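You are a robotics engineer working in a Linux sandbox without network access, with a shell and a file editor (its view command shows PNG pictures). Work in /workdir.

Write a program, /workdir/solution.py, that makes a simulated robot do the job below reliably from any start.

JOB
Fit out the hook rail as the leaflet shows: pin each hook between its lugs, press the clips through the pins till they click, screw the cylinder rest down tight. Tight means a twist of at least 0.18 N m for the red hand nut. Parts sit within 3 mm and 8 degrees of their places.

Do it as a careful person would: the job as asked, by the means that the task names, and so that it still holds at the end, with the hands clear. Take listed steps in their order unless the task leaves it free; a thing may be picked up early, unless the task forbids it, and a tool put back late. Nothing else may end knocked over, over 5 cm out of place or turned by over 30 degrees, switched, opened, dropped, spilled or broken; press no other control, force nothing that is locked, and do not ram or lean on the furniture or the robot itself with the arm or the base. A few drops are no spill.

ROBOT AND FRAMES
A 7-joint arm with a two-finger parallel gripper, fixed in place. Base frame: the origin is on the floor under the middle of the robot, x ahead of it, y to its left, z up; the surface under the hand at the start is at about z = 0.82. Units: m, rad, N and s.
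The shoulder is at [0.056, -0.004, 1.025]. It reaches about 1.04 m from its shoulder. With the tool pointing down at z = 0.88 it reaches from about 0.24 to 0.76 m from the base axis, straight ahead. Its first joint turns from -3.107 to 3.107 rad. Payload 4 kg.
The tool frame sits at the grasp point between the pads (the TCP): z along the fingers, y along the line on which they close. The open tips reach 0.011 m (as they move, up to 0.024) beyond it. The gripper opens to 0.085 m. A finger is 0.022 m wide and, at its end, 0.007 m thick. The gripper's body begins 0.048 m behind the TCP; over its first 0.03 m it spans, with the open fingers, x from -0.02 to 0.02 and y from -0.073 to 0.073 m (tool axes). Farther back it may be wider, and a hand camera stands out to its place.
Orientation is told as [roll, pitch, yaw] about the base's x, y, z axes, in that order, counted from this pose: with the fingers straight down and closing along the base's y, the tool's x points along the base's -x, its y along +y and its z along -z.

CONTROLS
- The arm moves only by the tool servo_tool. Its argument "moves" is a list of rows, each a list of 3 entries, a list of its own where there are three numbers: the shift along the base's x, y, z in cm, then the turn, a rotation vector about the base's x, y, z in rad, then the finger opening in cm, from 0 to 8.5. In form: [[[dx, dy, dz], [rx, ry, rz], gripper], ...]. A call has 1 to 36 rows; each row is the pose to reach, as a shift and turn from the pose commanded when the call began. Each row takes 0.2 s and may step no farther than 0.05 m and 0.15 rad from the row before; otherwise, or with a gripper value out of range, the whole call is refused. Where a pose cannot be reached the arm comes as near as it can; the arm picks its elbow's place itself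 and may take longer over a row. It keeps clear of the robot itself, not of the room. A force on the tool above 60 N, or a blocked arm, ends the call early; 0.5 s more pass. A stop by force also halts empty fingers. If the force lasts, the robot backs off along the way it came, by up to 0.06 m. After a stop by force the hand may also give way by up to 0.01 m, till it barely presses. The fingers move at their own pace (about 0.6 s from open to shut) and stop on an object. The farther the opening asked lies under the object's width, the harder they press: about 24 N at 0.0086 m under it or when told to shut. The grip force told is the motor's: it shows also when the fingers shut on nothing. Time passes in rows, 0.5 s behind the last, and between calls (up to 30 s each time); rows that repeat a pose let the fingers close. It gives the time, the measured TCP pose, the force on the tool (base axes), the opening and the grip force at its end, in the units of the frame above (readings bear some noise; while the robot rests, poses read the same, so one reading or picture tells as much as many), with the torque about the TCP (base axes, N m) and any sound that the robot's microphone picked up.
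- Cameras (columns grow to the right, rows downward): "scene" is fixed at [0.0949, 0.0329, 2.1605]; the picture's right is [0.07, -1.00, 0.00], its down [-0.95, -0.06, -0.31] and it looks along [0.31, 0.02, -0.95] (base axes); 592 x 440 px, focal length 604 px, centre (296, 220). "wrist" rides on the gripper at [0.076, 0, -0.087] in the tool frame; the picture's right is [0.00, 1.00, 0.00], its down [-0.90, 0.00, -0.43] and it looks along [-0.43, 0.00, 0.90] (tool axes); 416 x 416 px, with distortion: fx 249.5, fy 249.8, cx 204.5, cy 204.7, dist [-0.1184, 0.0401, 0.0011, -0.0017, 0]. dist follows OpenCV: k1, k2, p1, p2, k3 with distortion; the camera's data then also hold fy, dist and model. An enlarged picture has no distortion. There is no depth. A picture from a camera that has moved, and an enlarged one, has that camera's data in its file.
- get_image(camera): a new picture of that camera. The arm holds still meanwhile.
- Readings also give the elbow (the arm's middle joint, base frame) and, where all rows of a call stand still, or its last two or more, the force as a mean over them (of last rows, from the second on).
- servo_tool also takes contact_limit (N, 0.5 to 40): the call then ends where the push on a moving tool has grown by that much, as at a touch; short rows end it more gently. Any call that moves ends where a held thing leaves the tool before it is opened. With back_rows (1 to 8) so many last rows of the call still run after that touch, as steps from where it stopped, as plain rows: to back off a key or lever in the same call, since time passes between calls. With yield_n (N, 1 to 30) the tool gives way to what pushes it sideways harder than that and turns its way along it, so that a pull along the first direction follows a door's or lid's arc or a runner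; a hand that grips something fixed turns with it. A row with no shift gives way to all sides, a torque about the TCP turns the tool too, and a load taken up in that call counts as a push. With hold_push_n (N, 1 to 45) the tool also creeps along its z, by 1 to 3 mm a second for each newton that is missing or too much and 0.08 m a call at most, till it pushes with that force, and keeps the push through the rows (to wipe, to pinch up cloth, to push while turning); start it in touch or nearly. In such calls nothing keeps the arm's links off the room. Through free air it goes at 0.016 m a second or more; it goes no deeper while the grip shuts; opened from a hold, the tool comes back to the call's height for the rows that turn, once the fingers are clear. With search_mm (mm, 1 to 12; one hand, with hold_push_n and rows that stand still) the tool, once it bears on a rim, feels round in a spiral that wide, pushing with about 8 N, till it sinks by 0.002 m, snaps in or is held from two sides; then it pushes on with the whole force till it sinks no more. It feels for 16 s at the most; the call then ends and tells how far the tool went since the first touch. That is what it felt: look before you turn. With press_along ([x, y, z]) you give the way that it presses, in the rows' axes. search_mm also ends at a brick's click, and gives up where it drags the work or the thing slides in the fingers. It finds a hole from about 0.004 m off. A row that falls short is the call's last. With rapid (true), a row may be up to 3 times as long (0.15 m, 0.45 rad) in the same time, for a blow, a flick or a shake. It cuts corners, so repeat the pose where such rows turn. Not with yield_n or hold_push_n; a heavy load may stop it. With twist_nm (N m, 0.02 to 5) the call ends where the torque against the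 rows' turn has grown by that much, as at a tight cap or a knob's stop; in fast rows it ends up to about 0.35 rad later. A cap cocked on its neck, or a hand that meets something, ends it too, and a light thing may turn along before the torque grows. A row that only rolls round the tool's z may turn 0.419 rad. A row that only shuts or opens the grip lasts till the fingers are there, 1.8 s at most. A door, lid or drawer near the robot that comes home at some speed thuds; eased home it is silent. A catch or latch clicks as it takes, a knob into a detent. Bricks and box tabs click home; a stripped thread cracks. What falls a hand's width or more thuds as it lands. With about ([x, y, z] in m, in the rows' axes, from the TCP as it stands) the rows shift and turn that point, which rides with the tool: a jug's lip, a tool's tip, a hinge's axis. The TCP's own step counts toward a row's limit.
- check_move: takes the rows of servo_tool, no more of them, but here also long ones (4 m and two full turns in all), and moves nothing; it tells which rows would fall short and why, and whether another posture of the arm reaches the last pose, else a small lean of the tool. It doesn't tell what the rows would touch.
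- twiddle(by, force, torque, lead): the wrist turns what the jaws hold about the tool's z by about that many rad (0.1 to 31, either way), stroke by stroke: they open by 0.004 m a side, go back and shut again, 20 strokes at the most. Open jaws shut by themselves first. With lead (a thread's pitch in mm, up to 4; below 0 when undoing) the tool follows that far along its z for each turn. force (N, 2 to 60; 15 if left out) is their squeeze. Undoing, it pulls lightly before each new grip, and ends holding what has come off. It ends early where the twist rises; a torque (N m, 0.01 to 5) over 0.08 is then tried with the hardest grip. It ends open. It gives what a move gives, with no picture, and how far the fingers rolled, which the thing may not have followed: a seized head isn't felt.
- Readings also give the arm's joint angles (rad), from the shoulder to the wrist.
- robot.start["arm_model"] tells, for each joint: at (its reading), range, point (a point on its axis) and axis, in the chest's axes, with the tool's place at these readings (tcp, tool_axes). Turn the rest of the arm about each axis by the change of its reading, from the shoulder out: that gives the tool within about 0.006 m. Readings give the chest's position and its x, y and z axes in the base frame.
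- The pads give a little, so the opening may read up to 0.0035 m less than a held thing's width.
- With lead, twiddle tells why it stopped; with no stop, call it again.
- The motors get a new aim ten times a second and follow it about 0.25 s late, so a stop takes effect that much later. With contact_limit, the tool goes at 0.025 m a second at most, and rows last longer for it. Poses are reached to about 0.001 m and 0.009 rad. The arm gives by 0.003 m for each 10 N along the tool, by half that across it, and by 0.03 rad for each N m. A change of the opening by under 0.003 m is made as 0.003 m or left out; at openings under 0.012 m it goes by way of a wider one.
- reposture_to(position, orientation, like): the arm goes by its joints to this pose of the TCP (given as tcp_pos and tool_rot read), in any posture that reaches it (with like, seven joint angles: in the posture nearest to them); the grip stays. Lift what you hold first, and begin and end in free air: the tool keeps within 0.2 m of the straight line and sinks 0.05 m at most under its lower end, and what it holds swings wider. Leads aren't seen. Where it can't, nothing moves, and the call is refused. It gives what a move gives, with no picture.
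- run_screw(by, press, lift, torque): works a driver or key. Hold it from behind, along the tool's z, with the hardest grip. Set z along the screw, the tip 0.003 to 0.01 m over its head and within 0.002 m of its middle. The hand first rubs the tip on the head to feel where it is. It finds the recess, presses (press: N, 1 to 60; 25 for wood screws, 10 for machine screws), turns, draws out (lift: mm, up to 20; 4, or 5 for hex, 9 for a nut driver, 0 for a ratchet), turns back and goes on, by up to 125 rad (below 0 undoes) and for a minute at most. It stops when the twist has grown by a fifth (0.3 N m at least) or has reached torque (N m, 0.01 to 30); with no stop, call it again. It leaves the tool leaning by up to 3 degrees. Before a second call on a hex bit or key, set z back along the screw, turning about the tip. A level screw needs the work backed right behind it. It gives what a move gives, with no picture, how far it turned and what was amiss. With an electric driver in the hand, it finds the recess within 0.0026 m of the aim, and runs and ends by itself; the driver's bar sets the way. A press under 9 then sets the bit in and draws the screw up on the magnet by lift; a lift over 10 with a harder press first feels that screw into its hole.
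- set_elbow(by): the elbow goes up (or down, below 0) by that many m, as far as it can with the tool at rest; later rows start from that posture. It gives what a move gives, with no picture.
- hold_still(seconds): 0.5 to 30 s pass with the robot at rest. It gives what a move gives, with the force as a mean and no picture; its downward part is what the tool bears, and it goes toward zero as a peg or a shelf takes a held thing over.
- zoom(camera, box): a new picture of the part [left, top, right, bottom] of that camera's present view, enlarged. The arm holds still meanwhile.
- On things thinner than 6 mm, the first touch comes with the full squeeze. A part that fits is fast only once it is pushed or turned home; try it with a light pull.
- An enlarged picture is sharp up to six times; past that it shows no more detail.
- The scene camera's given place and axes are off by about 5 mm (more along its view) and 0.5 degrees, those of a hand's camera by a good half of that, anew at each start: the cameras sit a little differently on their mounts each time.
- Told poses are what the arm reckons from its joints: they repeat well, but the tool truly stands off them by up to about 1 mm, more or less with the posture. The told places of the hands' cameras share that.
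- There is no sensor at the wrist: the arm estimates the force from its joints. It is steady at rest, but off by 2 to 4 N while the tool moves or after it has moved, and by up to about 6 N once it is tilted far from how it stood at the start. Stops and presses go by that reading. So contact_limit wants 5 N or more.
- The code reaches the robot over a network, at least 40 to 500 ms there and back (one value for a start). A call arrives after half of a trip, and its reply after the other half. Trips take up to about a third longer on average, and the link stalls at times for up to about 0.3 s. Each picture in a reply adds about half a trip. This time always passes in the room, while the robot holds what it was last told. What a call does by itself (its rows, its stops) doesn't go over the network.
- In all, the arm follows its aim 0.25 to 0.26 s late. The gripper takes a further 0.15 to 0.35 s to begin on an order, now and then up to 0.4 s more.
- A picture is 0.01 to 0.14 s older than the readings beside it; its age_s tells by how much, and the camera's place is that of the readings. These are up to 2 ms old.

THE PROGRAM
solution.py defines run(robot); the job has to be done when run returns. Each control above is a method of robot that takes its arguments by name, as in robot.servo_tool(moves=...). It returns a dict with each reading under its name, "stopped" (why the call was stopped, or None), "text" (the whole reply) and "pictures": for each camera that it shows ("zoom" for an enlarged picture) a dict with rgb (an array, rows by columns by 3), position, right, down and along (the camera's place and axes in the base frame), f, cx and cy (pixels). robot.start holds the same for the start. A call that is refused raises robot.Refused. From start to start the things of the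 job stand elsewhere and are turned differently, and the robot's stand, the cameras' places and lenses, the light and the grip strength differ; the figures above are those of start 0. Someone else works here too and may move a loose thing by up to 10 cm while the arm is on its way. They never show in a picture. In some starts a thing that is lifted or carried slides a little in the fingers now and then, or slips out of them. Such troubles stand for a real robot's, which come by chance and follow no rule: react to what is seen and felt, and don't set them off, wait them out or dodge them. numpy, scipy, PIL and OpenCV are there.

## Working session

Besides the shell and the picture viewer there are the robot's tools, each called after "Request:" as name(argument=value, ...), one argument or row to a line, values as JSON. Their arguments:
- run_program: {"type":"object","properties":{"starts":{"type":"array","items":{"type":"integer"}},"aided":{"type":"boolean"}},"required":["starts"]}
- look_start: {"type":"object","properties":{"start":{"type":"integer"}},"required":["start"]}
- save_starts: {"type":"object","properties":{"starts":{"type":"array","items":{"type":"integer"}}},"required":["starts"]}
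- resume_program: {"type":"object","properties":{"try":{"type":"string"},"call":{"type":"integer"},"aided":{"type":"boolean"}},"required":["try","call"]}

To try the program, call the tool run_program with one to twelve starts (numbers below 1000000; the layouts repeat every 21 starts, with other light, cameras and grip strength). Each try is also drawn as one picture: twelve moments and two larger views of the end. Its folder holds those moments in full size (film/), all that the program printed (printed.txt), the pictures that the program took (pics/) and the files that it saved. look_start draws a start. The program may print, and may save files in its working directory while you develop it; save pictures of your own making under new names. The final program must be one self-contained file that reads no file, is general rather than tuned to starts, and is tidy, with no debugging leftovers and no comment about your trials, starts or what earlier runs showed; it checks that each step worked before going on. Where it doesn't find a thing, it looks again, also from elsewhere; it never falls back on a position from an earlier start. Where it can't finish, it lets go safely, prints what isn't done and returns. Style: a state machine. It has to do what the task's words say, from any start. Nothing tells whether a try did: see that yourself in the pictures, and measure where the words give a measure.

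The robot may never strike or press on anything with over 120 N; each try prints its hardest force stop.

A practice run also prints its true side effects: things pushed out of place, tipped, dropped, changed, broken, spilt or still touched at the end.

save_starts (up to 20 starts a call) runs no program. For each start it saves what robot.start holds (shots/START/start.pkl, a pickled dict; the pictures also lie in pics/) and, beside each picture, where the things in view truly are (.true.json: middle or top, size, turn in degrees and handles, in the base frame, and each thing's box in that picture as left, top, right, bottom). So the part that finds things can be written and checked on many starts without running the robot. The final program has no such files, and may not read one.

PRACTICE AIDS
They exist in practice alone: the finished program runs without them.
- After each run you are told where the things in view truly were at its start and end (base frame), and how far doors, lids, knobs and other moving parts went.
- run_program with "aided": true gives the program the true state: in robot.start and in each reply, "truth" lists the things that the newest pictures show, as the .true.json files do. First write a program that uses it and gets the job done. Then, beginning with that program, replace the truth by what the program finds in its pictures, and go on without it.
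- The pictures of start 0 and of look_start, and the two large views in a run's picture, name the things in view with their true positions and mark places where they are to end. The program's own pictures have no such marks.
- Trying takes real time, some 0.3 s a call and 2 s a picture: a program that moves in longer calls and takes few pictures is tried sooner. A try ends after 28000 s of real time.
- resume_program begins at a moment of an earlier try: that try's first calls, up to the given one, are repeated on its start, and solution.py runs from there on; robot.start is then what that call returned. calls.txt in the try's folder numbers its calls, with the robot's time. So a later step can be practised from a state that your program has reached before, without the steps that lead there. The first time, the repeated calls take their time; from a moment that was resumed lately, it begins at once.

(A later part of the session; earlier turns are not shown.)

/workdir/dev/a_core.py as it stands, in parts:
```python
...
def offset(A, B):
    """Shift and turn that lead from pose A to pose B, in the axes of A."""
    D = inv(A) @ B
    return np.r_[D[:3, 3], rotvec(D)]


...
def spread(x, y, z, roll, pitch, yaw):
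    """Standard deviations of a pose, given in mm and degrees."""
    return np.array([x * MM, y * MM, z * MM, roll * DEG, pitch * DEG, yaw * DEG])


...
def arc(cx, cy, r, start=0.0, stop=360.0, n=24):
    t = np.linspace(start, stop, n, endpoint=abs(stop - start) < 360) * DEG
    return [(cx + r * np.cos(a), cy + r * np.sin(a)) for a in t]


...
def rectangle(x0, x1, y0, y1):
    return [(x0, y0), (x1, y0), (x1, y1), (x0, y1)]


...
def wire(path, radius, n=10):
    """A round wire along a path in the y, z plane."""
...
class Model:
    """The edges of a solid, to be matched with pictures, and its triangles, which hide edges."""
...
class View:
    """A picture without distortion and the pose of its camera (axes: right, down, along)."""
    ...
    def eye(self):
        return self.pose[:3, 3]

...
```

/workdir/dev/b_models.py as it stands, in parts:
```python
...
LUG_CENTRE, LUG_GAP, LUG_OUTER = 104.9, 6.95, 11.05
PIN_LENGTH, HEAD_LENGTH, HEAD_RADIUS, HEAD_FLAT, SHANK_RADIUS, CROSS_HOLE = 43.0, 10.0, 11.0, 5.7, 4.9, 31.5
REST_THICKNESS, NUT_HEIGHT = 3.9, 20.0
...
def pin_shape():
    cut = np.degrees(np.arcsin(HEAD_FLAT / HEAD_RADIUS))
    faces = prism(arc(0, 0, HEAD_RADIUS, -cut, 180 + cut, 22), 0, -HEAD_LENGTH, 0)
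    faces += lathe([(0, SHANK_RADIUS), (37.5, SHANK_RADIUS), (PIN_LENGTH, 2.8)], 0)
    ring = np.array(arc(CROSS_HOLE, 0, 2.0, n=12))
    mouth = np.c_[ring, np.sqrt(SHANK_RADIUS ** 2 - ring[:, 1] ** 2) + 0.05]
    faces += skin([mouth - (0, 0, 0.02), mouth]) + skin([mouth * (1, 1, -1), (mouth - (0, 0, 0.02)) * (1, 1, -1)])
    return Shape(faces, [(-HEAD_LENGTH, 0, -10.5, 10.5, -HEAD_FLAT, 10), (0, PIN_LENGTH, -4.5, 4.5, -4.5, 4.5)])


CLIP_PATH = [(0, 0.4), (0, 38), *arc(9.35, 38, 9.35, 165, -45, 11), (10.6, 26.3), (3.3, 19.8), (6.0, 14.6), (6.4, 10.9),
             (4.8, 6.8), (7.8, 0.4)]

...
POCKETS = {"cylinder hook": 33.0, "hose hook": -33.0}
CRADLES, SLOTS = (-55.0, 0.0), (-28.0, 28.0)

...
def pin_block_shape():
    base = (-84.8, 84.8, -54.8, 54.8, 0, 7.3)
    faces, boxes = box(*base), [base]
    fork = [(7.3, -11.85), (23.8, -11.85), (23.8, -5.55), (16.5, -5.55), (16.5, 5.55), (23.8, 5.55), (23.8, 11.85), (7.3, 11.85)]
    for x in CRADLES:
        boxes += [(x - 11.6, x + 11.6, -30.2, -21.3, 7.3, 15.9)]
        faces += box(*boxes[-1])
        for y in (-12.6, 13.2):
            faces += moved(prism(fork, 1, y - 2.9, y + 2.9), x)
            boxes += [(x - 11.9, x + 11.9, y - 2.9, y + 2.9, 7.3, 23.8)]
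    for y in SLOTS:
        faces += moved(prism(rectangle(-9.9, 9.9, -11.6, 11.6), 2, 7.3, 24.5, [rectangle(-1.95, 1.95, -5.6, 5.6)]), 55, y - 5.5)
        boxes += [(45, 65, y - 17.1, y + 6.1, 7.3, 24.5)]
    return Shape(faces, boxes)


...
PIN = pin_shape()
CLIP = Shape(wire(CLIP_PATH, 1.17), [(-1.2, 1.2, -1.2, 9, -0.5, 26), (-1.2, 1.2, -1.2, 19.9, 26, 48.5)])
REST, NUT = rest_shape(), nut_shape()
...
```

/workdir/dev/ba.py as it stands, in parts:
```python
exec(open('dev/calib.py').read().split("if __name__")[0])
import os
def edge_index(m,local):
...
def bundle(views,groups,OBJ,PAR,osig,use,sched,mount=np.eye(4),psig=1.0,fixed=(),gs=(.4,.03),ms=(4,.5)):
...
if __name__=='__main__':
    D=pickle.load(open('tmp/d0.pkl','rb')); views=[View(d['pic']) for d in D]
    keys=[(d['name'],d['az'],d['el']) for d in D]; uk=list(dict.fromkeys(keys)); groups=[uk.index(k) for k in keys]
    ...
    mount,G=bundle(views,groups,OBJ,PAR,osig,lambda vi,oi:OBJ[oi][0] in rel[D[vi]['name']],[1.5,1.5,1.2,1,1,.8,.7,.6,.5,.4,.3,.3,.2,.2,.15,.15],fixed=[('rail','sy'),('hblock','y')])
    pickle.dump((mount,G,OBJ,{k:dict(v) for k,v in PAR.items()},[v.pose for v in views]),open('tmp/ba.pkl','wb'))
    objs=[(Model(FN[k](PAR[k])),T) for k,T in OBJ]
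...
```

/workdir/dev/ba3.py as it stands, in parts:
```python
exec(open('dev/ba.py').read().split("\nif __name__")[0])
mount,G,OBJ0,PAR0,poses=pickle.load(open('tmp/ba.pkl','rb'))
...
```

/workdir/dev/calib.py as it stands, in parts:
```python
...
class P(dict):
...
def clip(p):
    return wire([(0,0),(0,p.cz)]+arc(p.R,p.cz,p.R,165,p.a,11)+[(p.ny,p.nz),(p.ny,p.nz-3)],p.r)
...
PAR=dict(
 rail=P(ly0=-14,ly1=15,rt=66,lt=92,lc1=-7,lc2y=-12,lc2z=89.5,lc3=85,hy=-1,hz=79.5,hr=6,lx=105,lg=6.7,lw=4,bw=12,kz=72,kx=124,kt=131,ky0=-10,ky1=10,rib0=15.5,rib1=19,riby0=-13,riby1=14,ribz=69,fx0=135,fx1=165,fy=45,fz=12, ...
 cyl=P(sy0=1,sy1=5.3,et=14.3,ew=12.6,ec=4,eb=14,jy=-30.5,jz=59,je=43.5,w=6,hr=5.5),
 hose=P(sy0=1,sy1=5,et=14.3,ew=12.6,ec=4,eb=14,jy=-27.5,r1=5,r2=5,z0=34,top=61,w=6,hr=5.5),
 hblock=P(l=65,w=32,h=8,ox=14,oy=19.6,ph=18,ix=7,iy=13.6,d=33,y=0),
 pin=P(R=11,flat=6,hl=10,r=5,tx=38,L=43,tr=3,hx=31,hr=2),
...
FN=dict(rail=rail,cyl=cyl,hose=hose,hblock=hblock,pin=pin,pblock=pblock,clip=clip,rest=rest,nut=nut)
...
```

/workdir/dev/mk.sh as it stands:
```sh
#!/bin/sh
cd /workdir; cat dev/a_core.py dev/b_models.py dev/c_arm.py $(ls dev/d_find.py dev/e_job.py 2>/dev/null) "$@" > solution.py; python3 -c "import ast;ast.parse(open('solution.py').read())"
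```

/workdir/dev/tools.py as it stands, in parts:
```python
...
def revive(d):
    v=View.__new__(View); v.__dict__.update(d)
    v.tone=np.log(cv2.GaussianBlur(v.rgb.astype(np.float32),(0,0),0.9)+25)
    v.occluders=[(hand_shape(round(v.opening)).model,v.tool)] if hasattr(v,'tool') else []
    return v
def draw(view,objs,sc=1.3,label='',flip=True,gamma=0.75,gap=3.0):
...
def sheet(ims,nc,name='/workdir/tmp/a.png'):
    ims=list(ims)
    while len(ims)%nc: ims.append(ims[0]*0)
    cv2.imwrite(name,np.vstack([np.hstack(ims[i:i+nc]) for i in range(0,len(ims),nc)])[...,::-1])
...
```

```bash
cd /workdir && cat > tmp/t3.py <<'E'
exec(open('dev/ba.py').read().split("\nif __name__")[0])
mount,G,OBJ0,PAR0,poses=pickle.load(open('tmp/ba.pkl','rb'))
U=spread(1,1,1,1,1,1)
print('BA mount',offset(np.eye(4),mount)/U)
for k in ('pin','pblock','clip','cyl','hose','nut','rest'): print(k,{a:round(float(b),2) for a,b in PAR0[k].items()})
D=pickle.load(open('tmp/d0.pkl','rb'))
keys=[(d['name'],d['az'],d['el']) for d in D]; uk=list(dict.fromkeys(keys))
for k,g in zip(uk,G): print(k,offset(np.eye(4),g)/U)
sel=[i for i,d in enumerate(D) if d['name'] in('pin','clip')]
keys=[keys[i] for i in sel]; uk=list(dict.fromkeys(keys)); groups=[uk.index(k) for k in keys]
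OBJ=[[k,T.copy()] for k,T in (OBJ0[4:8]+OBJ0[:1])]; PAR={k:P(v) for k,v in PAR0.items()}
PAR['pin'].update(R=11.25,r=5,tx=37,tr=3.2)
views=[View(D[i]['pic']) for i in sel]
flat=spread(3,3,.3,.01,.01,2)
m,G=bundle(views,groups,OBJ,PAR,[spread(3,3,3,2,2,2)]*2+[flat,spread(3,3,3,2,2,2),spread(.01,.01,.01,.01,.01,.01)],lambda vi,oi:True,[.8,.6,.5,.4,.3,.3,.2,.2,.15,.15],mount=mount,fixed=['rail'],gs=(.3,.02),ms=(4,.5))
objs=[(Model(FN[k](PAR[k])),T) for k,T in OBJ]
sheet([draw(views[i],objs,1.3)[::-1,::-1] for i in (0,2,4,6,8,10,11,12,1)],3)
E
python3 tmp/t3.py
```

```text
BA mount [-1.52 -0.92 -2.93  0.2   0.06  0.25]
pin {'R': 11.25, 'flat': 5.53, 'hl': 9.78, 'r': 4.77, 'tx': 37.75, 'L': 43.09, 'tr': 2.79, 'hx': 31.5, 'hr': 1.42}
pblock {'l': 84.78, 'w': 54.76, 'h': 7.29, 'x1': -54.93, 'x2': -0.19, 'bw': 11.63, 'b0': -30.17, 'b1': -21.33, 'bz': 16.1, 'y1': -12.42, 'y2': 13.24, 'uo': 11.84, 'ui': 5.55, 'uz': 23.76, 'ub': 16.92, 'ut': 2.92, 'sx': 55.0, 'sy1': -30.97, 'sy2': 25.31, 'ox': 9.87, 'oy': 12.53, 'ph': 24.51, 'ix': 1.93, 'iy': 6.06}
clip {'cz': 37.94, 'R': 9.44, 'a': -39.98, 'ny': 3.81, 'nz': 20.0, 'r': 1.17}
cyl {'sy0': 1.09, 'sy1': 4.94, 'et': 12.86, 'ew': 12.95, 'ec': 4.01, 'eb': 14.0, 'jy': -30.85, 'jz': 59.88, 'je': 43.95, 'w': 5.9, 'hr': 5.57}
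hose {'sy0': 1.92, 'sy1': 5.97, 'et': 12.94, 'ew': 13.02, 'ec': 4.07, 'eb': 14.0, 'jy': -28.1, 'r1': 6.05, 'r2': 6.09, 'z0': 35.85, 'top': 61.81, 'w': 6.01, 'hr': 5.47}
nut {'r': 14.15, 'a': 1.02, 'e': 1.7, 'z0': 8.2, 'h': 19.95, 'br': 8.31, 'ir': 5.36, 'hr': 4.24}
rest {'w': 15.01, 'y0': -32.85, 'y1': 15.01, 'c': 4.03, 't': 3.79, 'hr': 4.16, 'by': -32.37, 'R': 150.31, 'a': 23.68, 'bt': 3.08, 'h': 15.78}
('lugL', 180, 90) [-0.07  0.04  0.18 -0.01 -0.01  0.01]
('lugL', 0, 55) [-0.13 -0.17  0.    0.01  0.01 -0.01]
('lugL', 0, 20) [-0.34 -0.06  0.04 -0.   -0.01 -0.  ]
('lugL', 70, 35) [-0.31 -0.21 -0.04 -0.01 -0.   -0.  ]
('lugL', 90, 30) [-0.08  0.16  0.09 -0.02 -0.01 -0.02]
('lugL', 180, 65) [ 0.02  0.14 -0.09 -0.   -0.02  0.01]
('stud', 180, 90) [ 0.05 -0.03 -0.14 -0.    0.   -0.  ]
('stud', 0, 55) [ 0.2  -0.12 -0.34  0.    0.   -0.  ]
('stud', 0, 20) [-0.05  0.2   0.4  -0.    0.    0.  ]
('stud', -60, 35) [-0.05  0.03  0.15  0.    0.    0.  ]
('stud', 60, 35) [-0.06 -0.07 -0.03  0.   -0.   -0.  ]
('lugR', 180, 90) [-0.32  0.04  0.12 -0.01 -0.01 -0.  ]
('lugR', 0, 55) [ 0.05  0.01 -0.13  0.01  0.   -0.  ]
('lugR', 0, 20) [ 0.09  0.19 -0.13 -0.    0.01 -0.  ]
('lugR', -90, 35) [-0.11 -0.27 -0.04  0.02 -0.03 -0.01]
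('lugR', 70, 35) [ 0.04  0.12 -0.17 -0.02 -0.    0.02]
('pin', 185, 90) [ 0.19  0.39  0.07 -0.01  0.01  0.01]
('pin', 5, 50) [-0.06 -0.47 -0.26  0.   -0.    0.  ]
('pin', 5, 20) [-0.1   0.19 -0.06  0.01  0.01  0.  ]
('pin', -85, 30) [ 1.48  0.23 -0.   -0.    0.03 -0.01]
('pin', 50, 25) [ 0.54  0.07  0.11 -0.    0.01 -0.  ]
('clip', 5, 45) [-0.06 -0.19  0.12  0.01  0.01  0.  ]
('clip', 5, 15) [-0.12 -0.26 -0.09  0.   -0.01 -0.  ]
('clip', 50, 25) [ 0.19  0.14  0.03 -0.02  0.   -0.  ]
('hook', 238, 90) [ 0.06 -0.32  0.39  0.02  0.   -0.  ]
('hook', 58, 45) [ 0.06  0.09 -0.13 -0.01  0.01  0.  ]
('hook', 58, 15) [-0.02  0.27 -0.2   0.01  0.01  0.01]
('hook', -32, 45) [-0.05 -0.2  -0.08  0.01  0.   -0.  ]
('hook', -32, 15) [-0.21 -0.28  0.18  0.03 -0.01  0.  ]
('hook', 148, 60) [-0.06 -0.05  0.04  0.   -0.   -0.  ]
('hook', 15, 30) [-0.05  0.04 -0.07 -0.01  0.    0.01]
('rest', 238, 90) [-0.16 -0.07  0.    0.   -0.    0.  ]
('rest', 58, 45) [ 0.01  0.08 -0.05 -0.    0.   -0.01]
('rest', -32, 50) [-0.02  0.08  0.14 -0.   -0.    0.  ]
('rest', -32, 25) [-0.21  0.08 -0.02 -0.   -0.    0.  ]
('rest', 148, 70) [-0.11  0.   -0.03  0.   -0.    0.  ]
('nut', 180, 90) [-0.1  -0.09  0.05  0.   -0.   -0.  ]
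('nut', 0, 50) [ 0.04  0.09  0.01 -0.    0.    0.  ]
('nut', -60, 20) [-0.22  0.16 -0.06 -0.   -0.    0.  ]
0.15 {'pin': (np.float64(0.32), np.float64(0.51)), 'pblock': (np.float64(0.48), np.float64(0.37)), 'clip': (np.float64(0.52), np.float64(0.52)), 'rail': (np.float64(0.5), np.float64(0.4))}
mount [-1.63 -1.   -3.24  0.17  0.08  0.24] fs -3.617627492520477e-08 group std [0.09 0.16 0.07 0.   0.   0.  ]
pin [ 593.94 -147.04  841.43] [1.26 0.86 4.97]
pin [ 598.38 -202.05  842.06] [-1.11  1.47  4.  ]
pblock [ 618.89 -199.91  819.9 ] [  0.   -0.  -85.2]
clip [ 595.96 -256.93  827.88] [ -1.01   0.62 -85.33]
rail [625.8   84.38 819.86] [  0.    -0.01 -90.03]
clip cz=37.61? R=9.46 a=-39.96? ny=3.32 nz=20.38? r=1.18
pblock l=84.94 w=54.97 h=7.26 x1=-54.98 x2=0.07 bw=11.72 b0=-30.11 b1=-21.24 bz=16.30 y1=-12.20 y2=13.78 uo=11.89 ui=5.67 uz=23.64 ub=16.80? ut=2.92 sx=55.03 sy1=-31.17 sy2=25.05 ox=9.90 oy=12.65 ph=24.59 ix=1.93 iy=5.71
pin R=11.19 flat=5.77 hl=9.77 r=5.06 tx=36.59? L=43.08 tr=2.95 hx=31.33 hr=1.45
```

View /workdir/tmp/a.png

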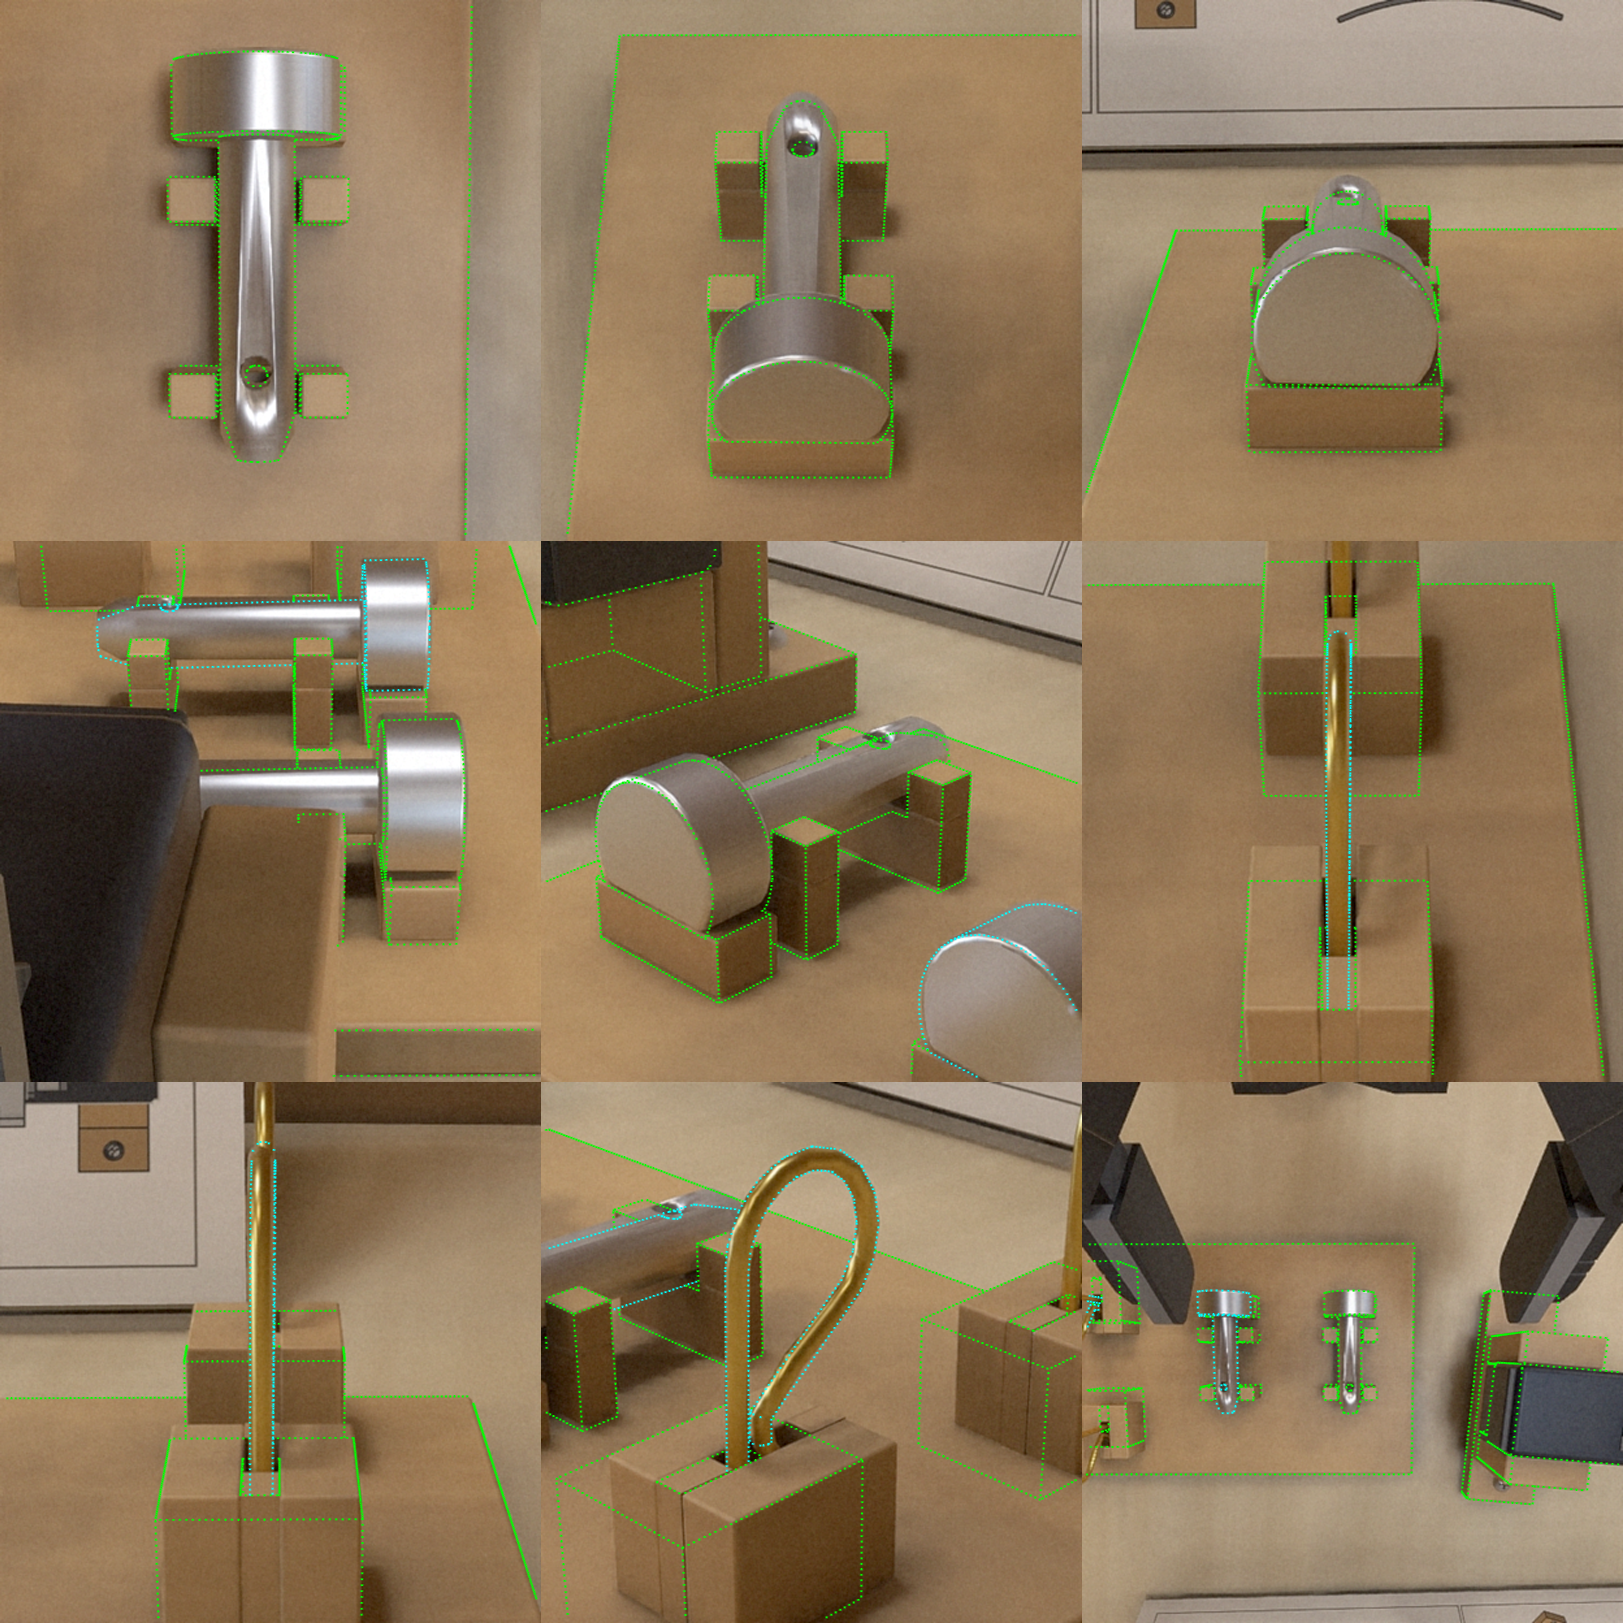

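```bash
cd /workdir && sed -i "s/PAR\['pin'\].update(R=11.25,r=5,tx=37,tr=3.2)/PAR['pin'].update(R=11,r=5,tx=37.5,tr=3.2,flat=6.5,hl=10,hr=1.8); PAR['pblock'].update(sy1=-25,sy2=31,oy=11.8,h=7.5); OBJ[0][1]=shift(z=.0009)@OBJ[0][1]; OBJ[1][1]=shift(z=.0004)@OBJ[1][1]/; s/\[.8,.6,.5,.4,.3,.3,.2,.2,.15,.15\]/[.6,.6,.5,.5,.4,.4,.3,.3,.2,.2,.15,.15]/" tmp/t3.py && python3 tmp/t3.py | tail -12
```

```text
('nut', 0, 50) [ 0.04  0.09  0.01 -0.    0.    0.  ]
('nut', -60, 20) [-0.22  0.16 -0.06 -0.   -0.    0.  ]
0.15 {'pin': (np.float64(0.53), np.float64(0.41)), 'pblock': (np.float64(0.55), np.float64(0.37)), 'clip': (np.float64(0.53), np.float64(0.53)), 'rail': (np.float64(0.5), np.float64(0.4))}
mount [-1.67 -0.89 -3.26  0.19  0.1   0.25] fs -5.0778158073980166e-08 group std [0.1  0.15 0.1  0.   0.   0.  ]
pin [ 594.05 -146.94  842.66] [1.2  0.1  4.82]
pin [ 598.64 -201.84  842.66] [1.58 0.03 4.67]
pblock [ 618.91 -199.86  819.85] [  0.    -0.01 -85.21]
clip [ 596.07 -256.87  827.83] [ -1.11   0.59 -85.33]
rail [625.8   84.38 819.86] [  0.    -0.01 -90.03]
clip cz=37.64? R=9.47 a=-39.97? ny=3.27 nz=20.34? r=1.19
pblock l=84.91 w=54.92 h=7.34 x1=-54.94 x2=0.15 bw=11.68 b0=-30.18 b1=-21.22 bz=16.16 y1=-12.20 y2=13.80 uo=11.90 ui=5.69 uz=23.71 ub=17.66 ut=2.93 sx=55.04 sy1=-25.04 sy2=30.90 ox=9.95 oy=11.95 ph=24.57 ix=1.90 iy=5.71
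pin R=10.98 flat=6.94 hl=9.73 r=5.02 tx=39.00 L=42.67 tr=3.10 hx=30.73 hr=2.25
```

View /workdir/tmp/a.png

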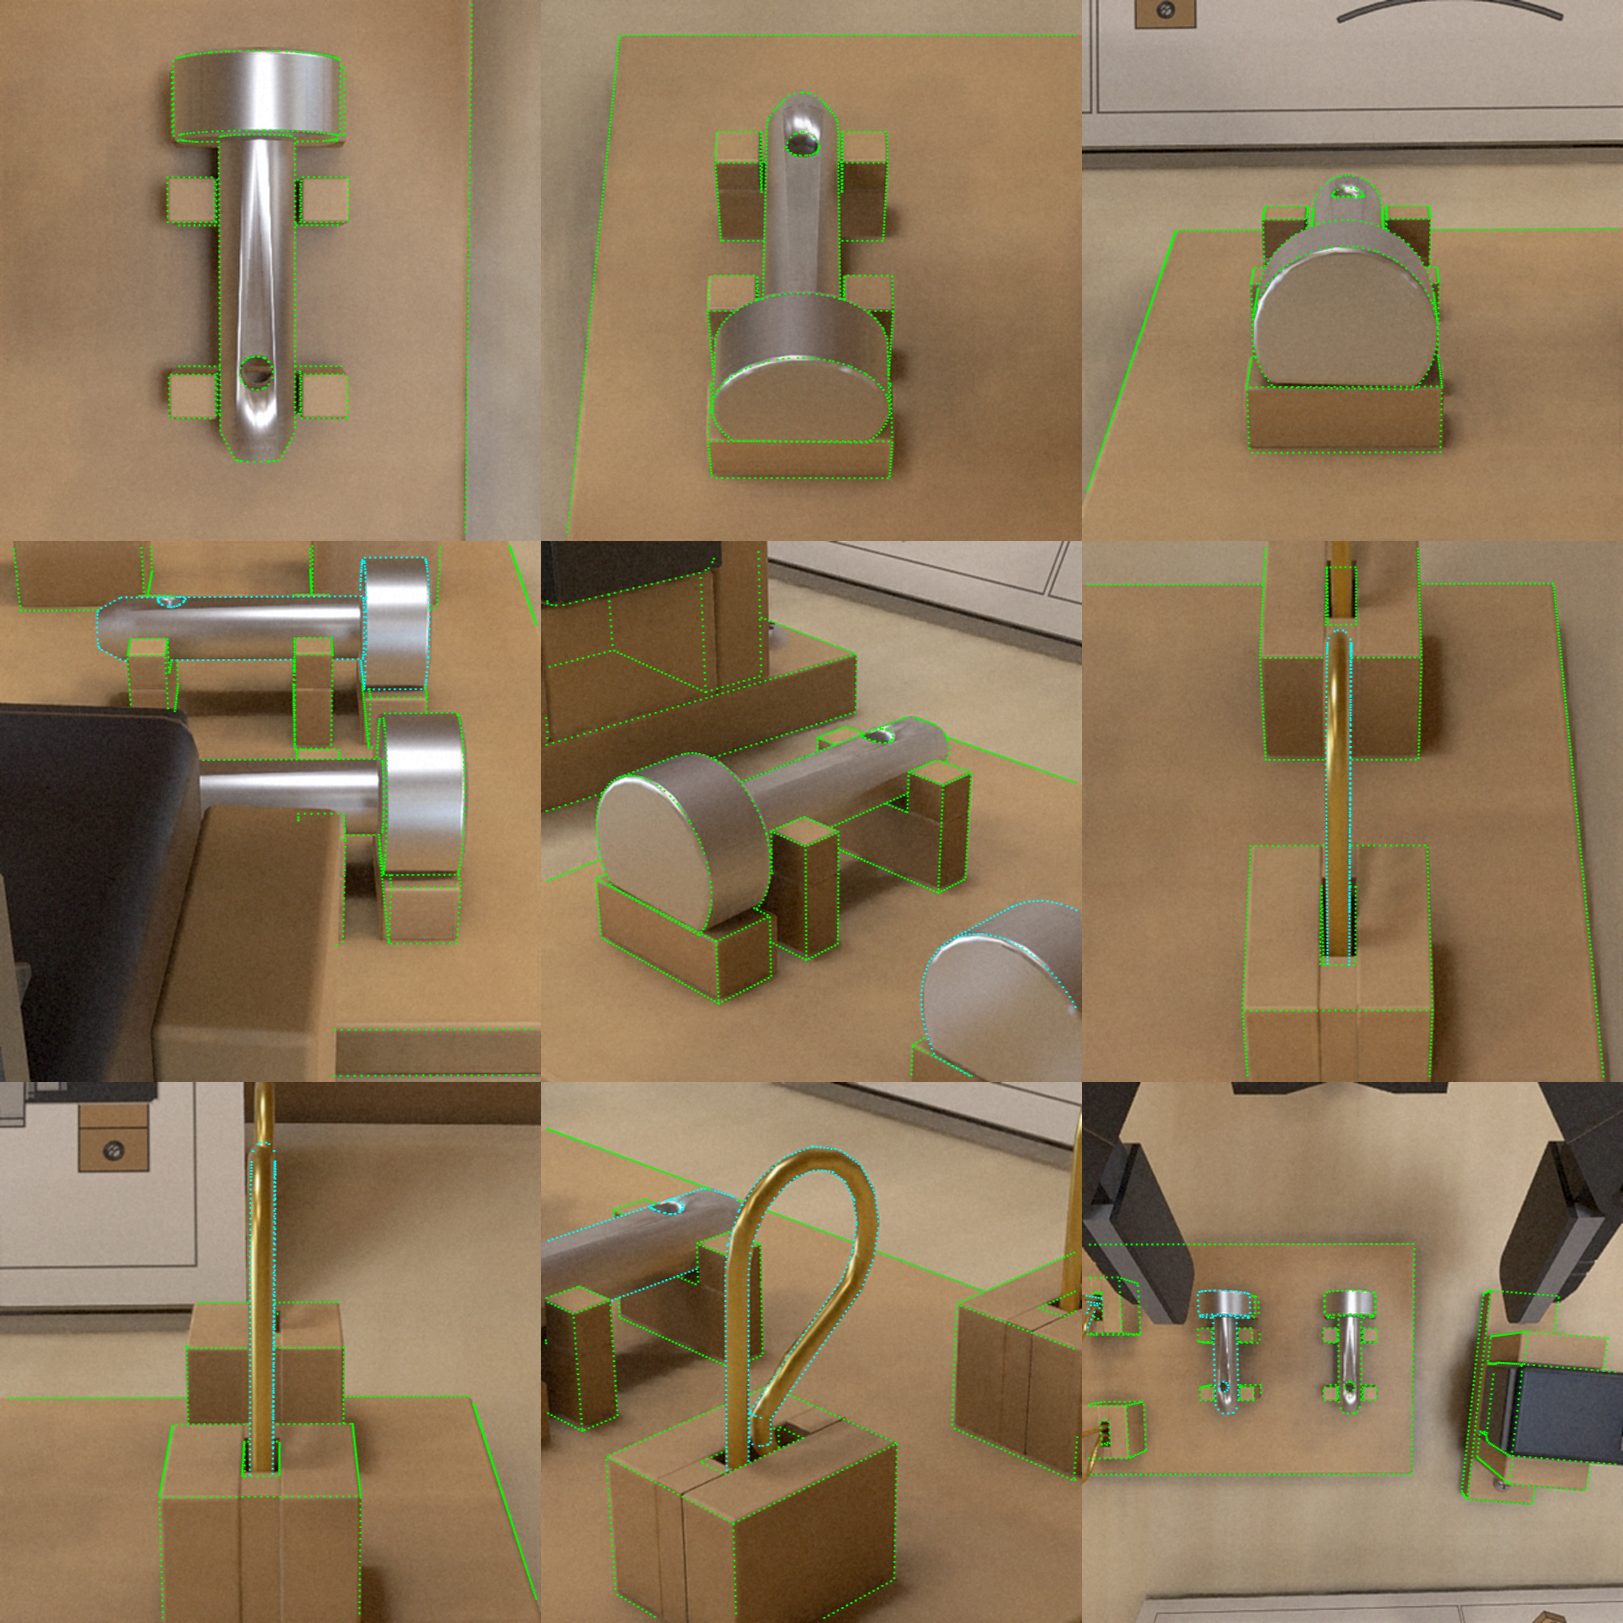

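```bash
cd /workdir && python3 - <<'E'
s=open('dev/b_models.py').read()
s=s.replace("= 43.0, 10.0, 11.0, 5.7, 4.9, 31.5","= 42.75, 9.8, 11.0, 6.95, 5.0, 30.75")
s=s.replace("(37.5, SHANK_RADIUS), (PIN_LENGTH, 2.8)","(39, SHANK_RADIUS), (PIN_LENGTH, 3.1)").replace("arc(CROSS_HOLE, 0, 2.0, n=12)","arc(CROSS_HOLE, 0, 2.25, n=12)")
s=s.replace("(-55.0, 0.0), (-28.0, 28.0)","(-55.0, 0.0), (-25.0, 31.0)")
s=s.replace("(-84.8, 84.8, -54.8, 54.8, 0, 7.3)","(-84.9, 84.9, -54.9, 54.9, 0, 7.3)")
s=s.replace("fork = [(7.3, -11.85), (23.8, -11.85), (23.8, -5.55), (16.5, -5.55), (16.5, 5.55), (23.8, 5.55), (23.8, 11.85), (7.3, 11.85)]","fork = [(7.3, -11.9), (23.7, -11.9), (23.7, -5.7), (17.7, -5.7), (17.7, 5.7), (23.7, 5.7), (23.7, 11.9), (7.3, 11.9)]")
s=s.replace("(x - 11.6, x + 11.6, -30.2, -21.3, 7.3, 15.9)","(x - 11.7, x + 11.7, -30.2, -21.2, 7.3, 16)").replace("(-12.6, 13.2)","(-12.2, 13.8)").replace("7.3, 23.8)]","7.3, 23.7)]")
s=s.replace("rectangle(-9.9, 9.9, -11.6, 11.6), 2, 7.3, 24.5, [rectangle(-1.95, 1.95, -5.6, 5.6)]), 55, y - 5.5)","rectangle(-10, 10, -12, 12), 2, 7.3, 24.6, [rectangle(-1.9, 1.9, -5.7, 5.7)]), 55, y)").replace("(45, 65, y - 17.1, y + 6.1, 7.3, 24.5)","(45, 65, y - 12, y + 12, 7.3, 24.6)")
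s=s.replace("CLIP_PATH = [(0, 0.4), (0, 38), *arc(9.35, 38, 9.35, 165, -45, 11), (10.6, 26.3), (3.3, 19.8), (6.0, 14.6), (6.4, 10.9),\n             (4.8, 6.8), (7.8, 0.4)]","CLIP_PATH = [(0, 0.4), (0, 37.8), *arc(9.45, 37.8, 9.45, 165, -45, 11), (10.6, 26.3), (3.4, 20.2), (6.0, 14.6), (6.4, 10.9),\n             (4.8, 6.8), (7.8, 0.4)]").replace("wire(CLIP_PATH, 1.17)","wire(CLIP_PATH, 1.19)")
open('dev/b_models.py','w').write(s)
E
cat > tmp/t4.py <<'E'
exec(open('dev/tools.py').read())
ims=[]
for s,i in ((4,4),(6,4),(8,4),(17,4)):
    d=pickle.load(open(f'runs/009_start{s}/data.pkl','rb')); v=revive(d['views'][i])
    L=np.log(cv2.GaussianBlur(v.rgb.astype(np.float32),(0,0),1.2)+4)
    c1=L[...,0]-L[...,2]; c2=L[...,0]-L[...,1]; lum=L.mean(2)
    ok=lum>np.percentile(lum,40)
    m1,m2,ml=[np.median(c[ok]) for c in (c1,c2,lum)]; print(s,m1,m2,ml)
    f=lambda x,r: cv2.applyColorMap(np.clip(128+x/r*128,0,255).astype(np.uint8),cv2.COLORMAP_TURBO)[...,::-1]
    ims+=[v.rgb,f(c1-m1,.6),f(c2-m2,.3),f(lum-ml,1.5)]
sheet(ims,4)
E
python3 tmp/t4.py
```

```text
4 0.36330462 0.14304161 5.1855516
6 0.3178873 0.11602926 4.9469967
8 0.37065387 0.14442182 5.0237274
17 0.26644802 0.06623459 4.9938407
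```

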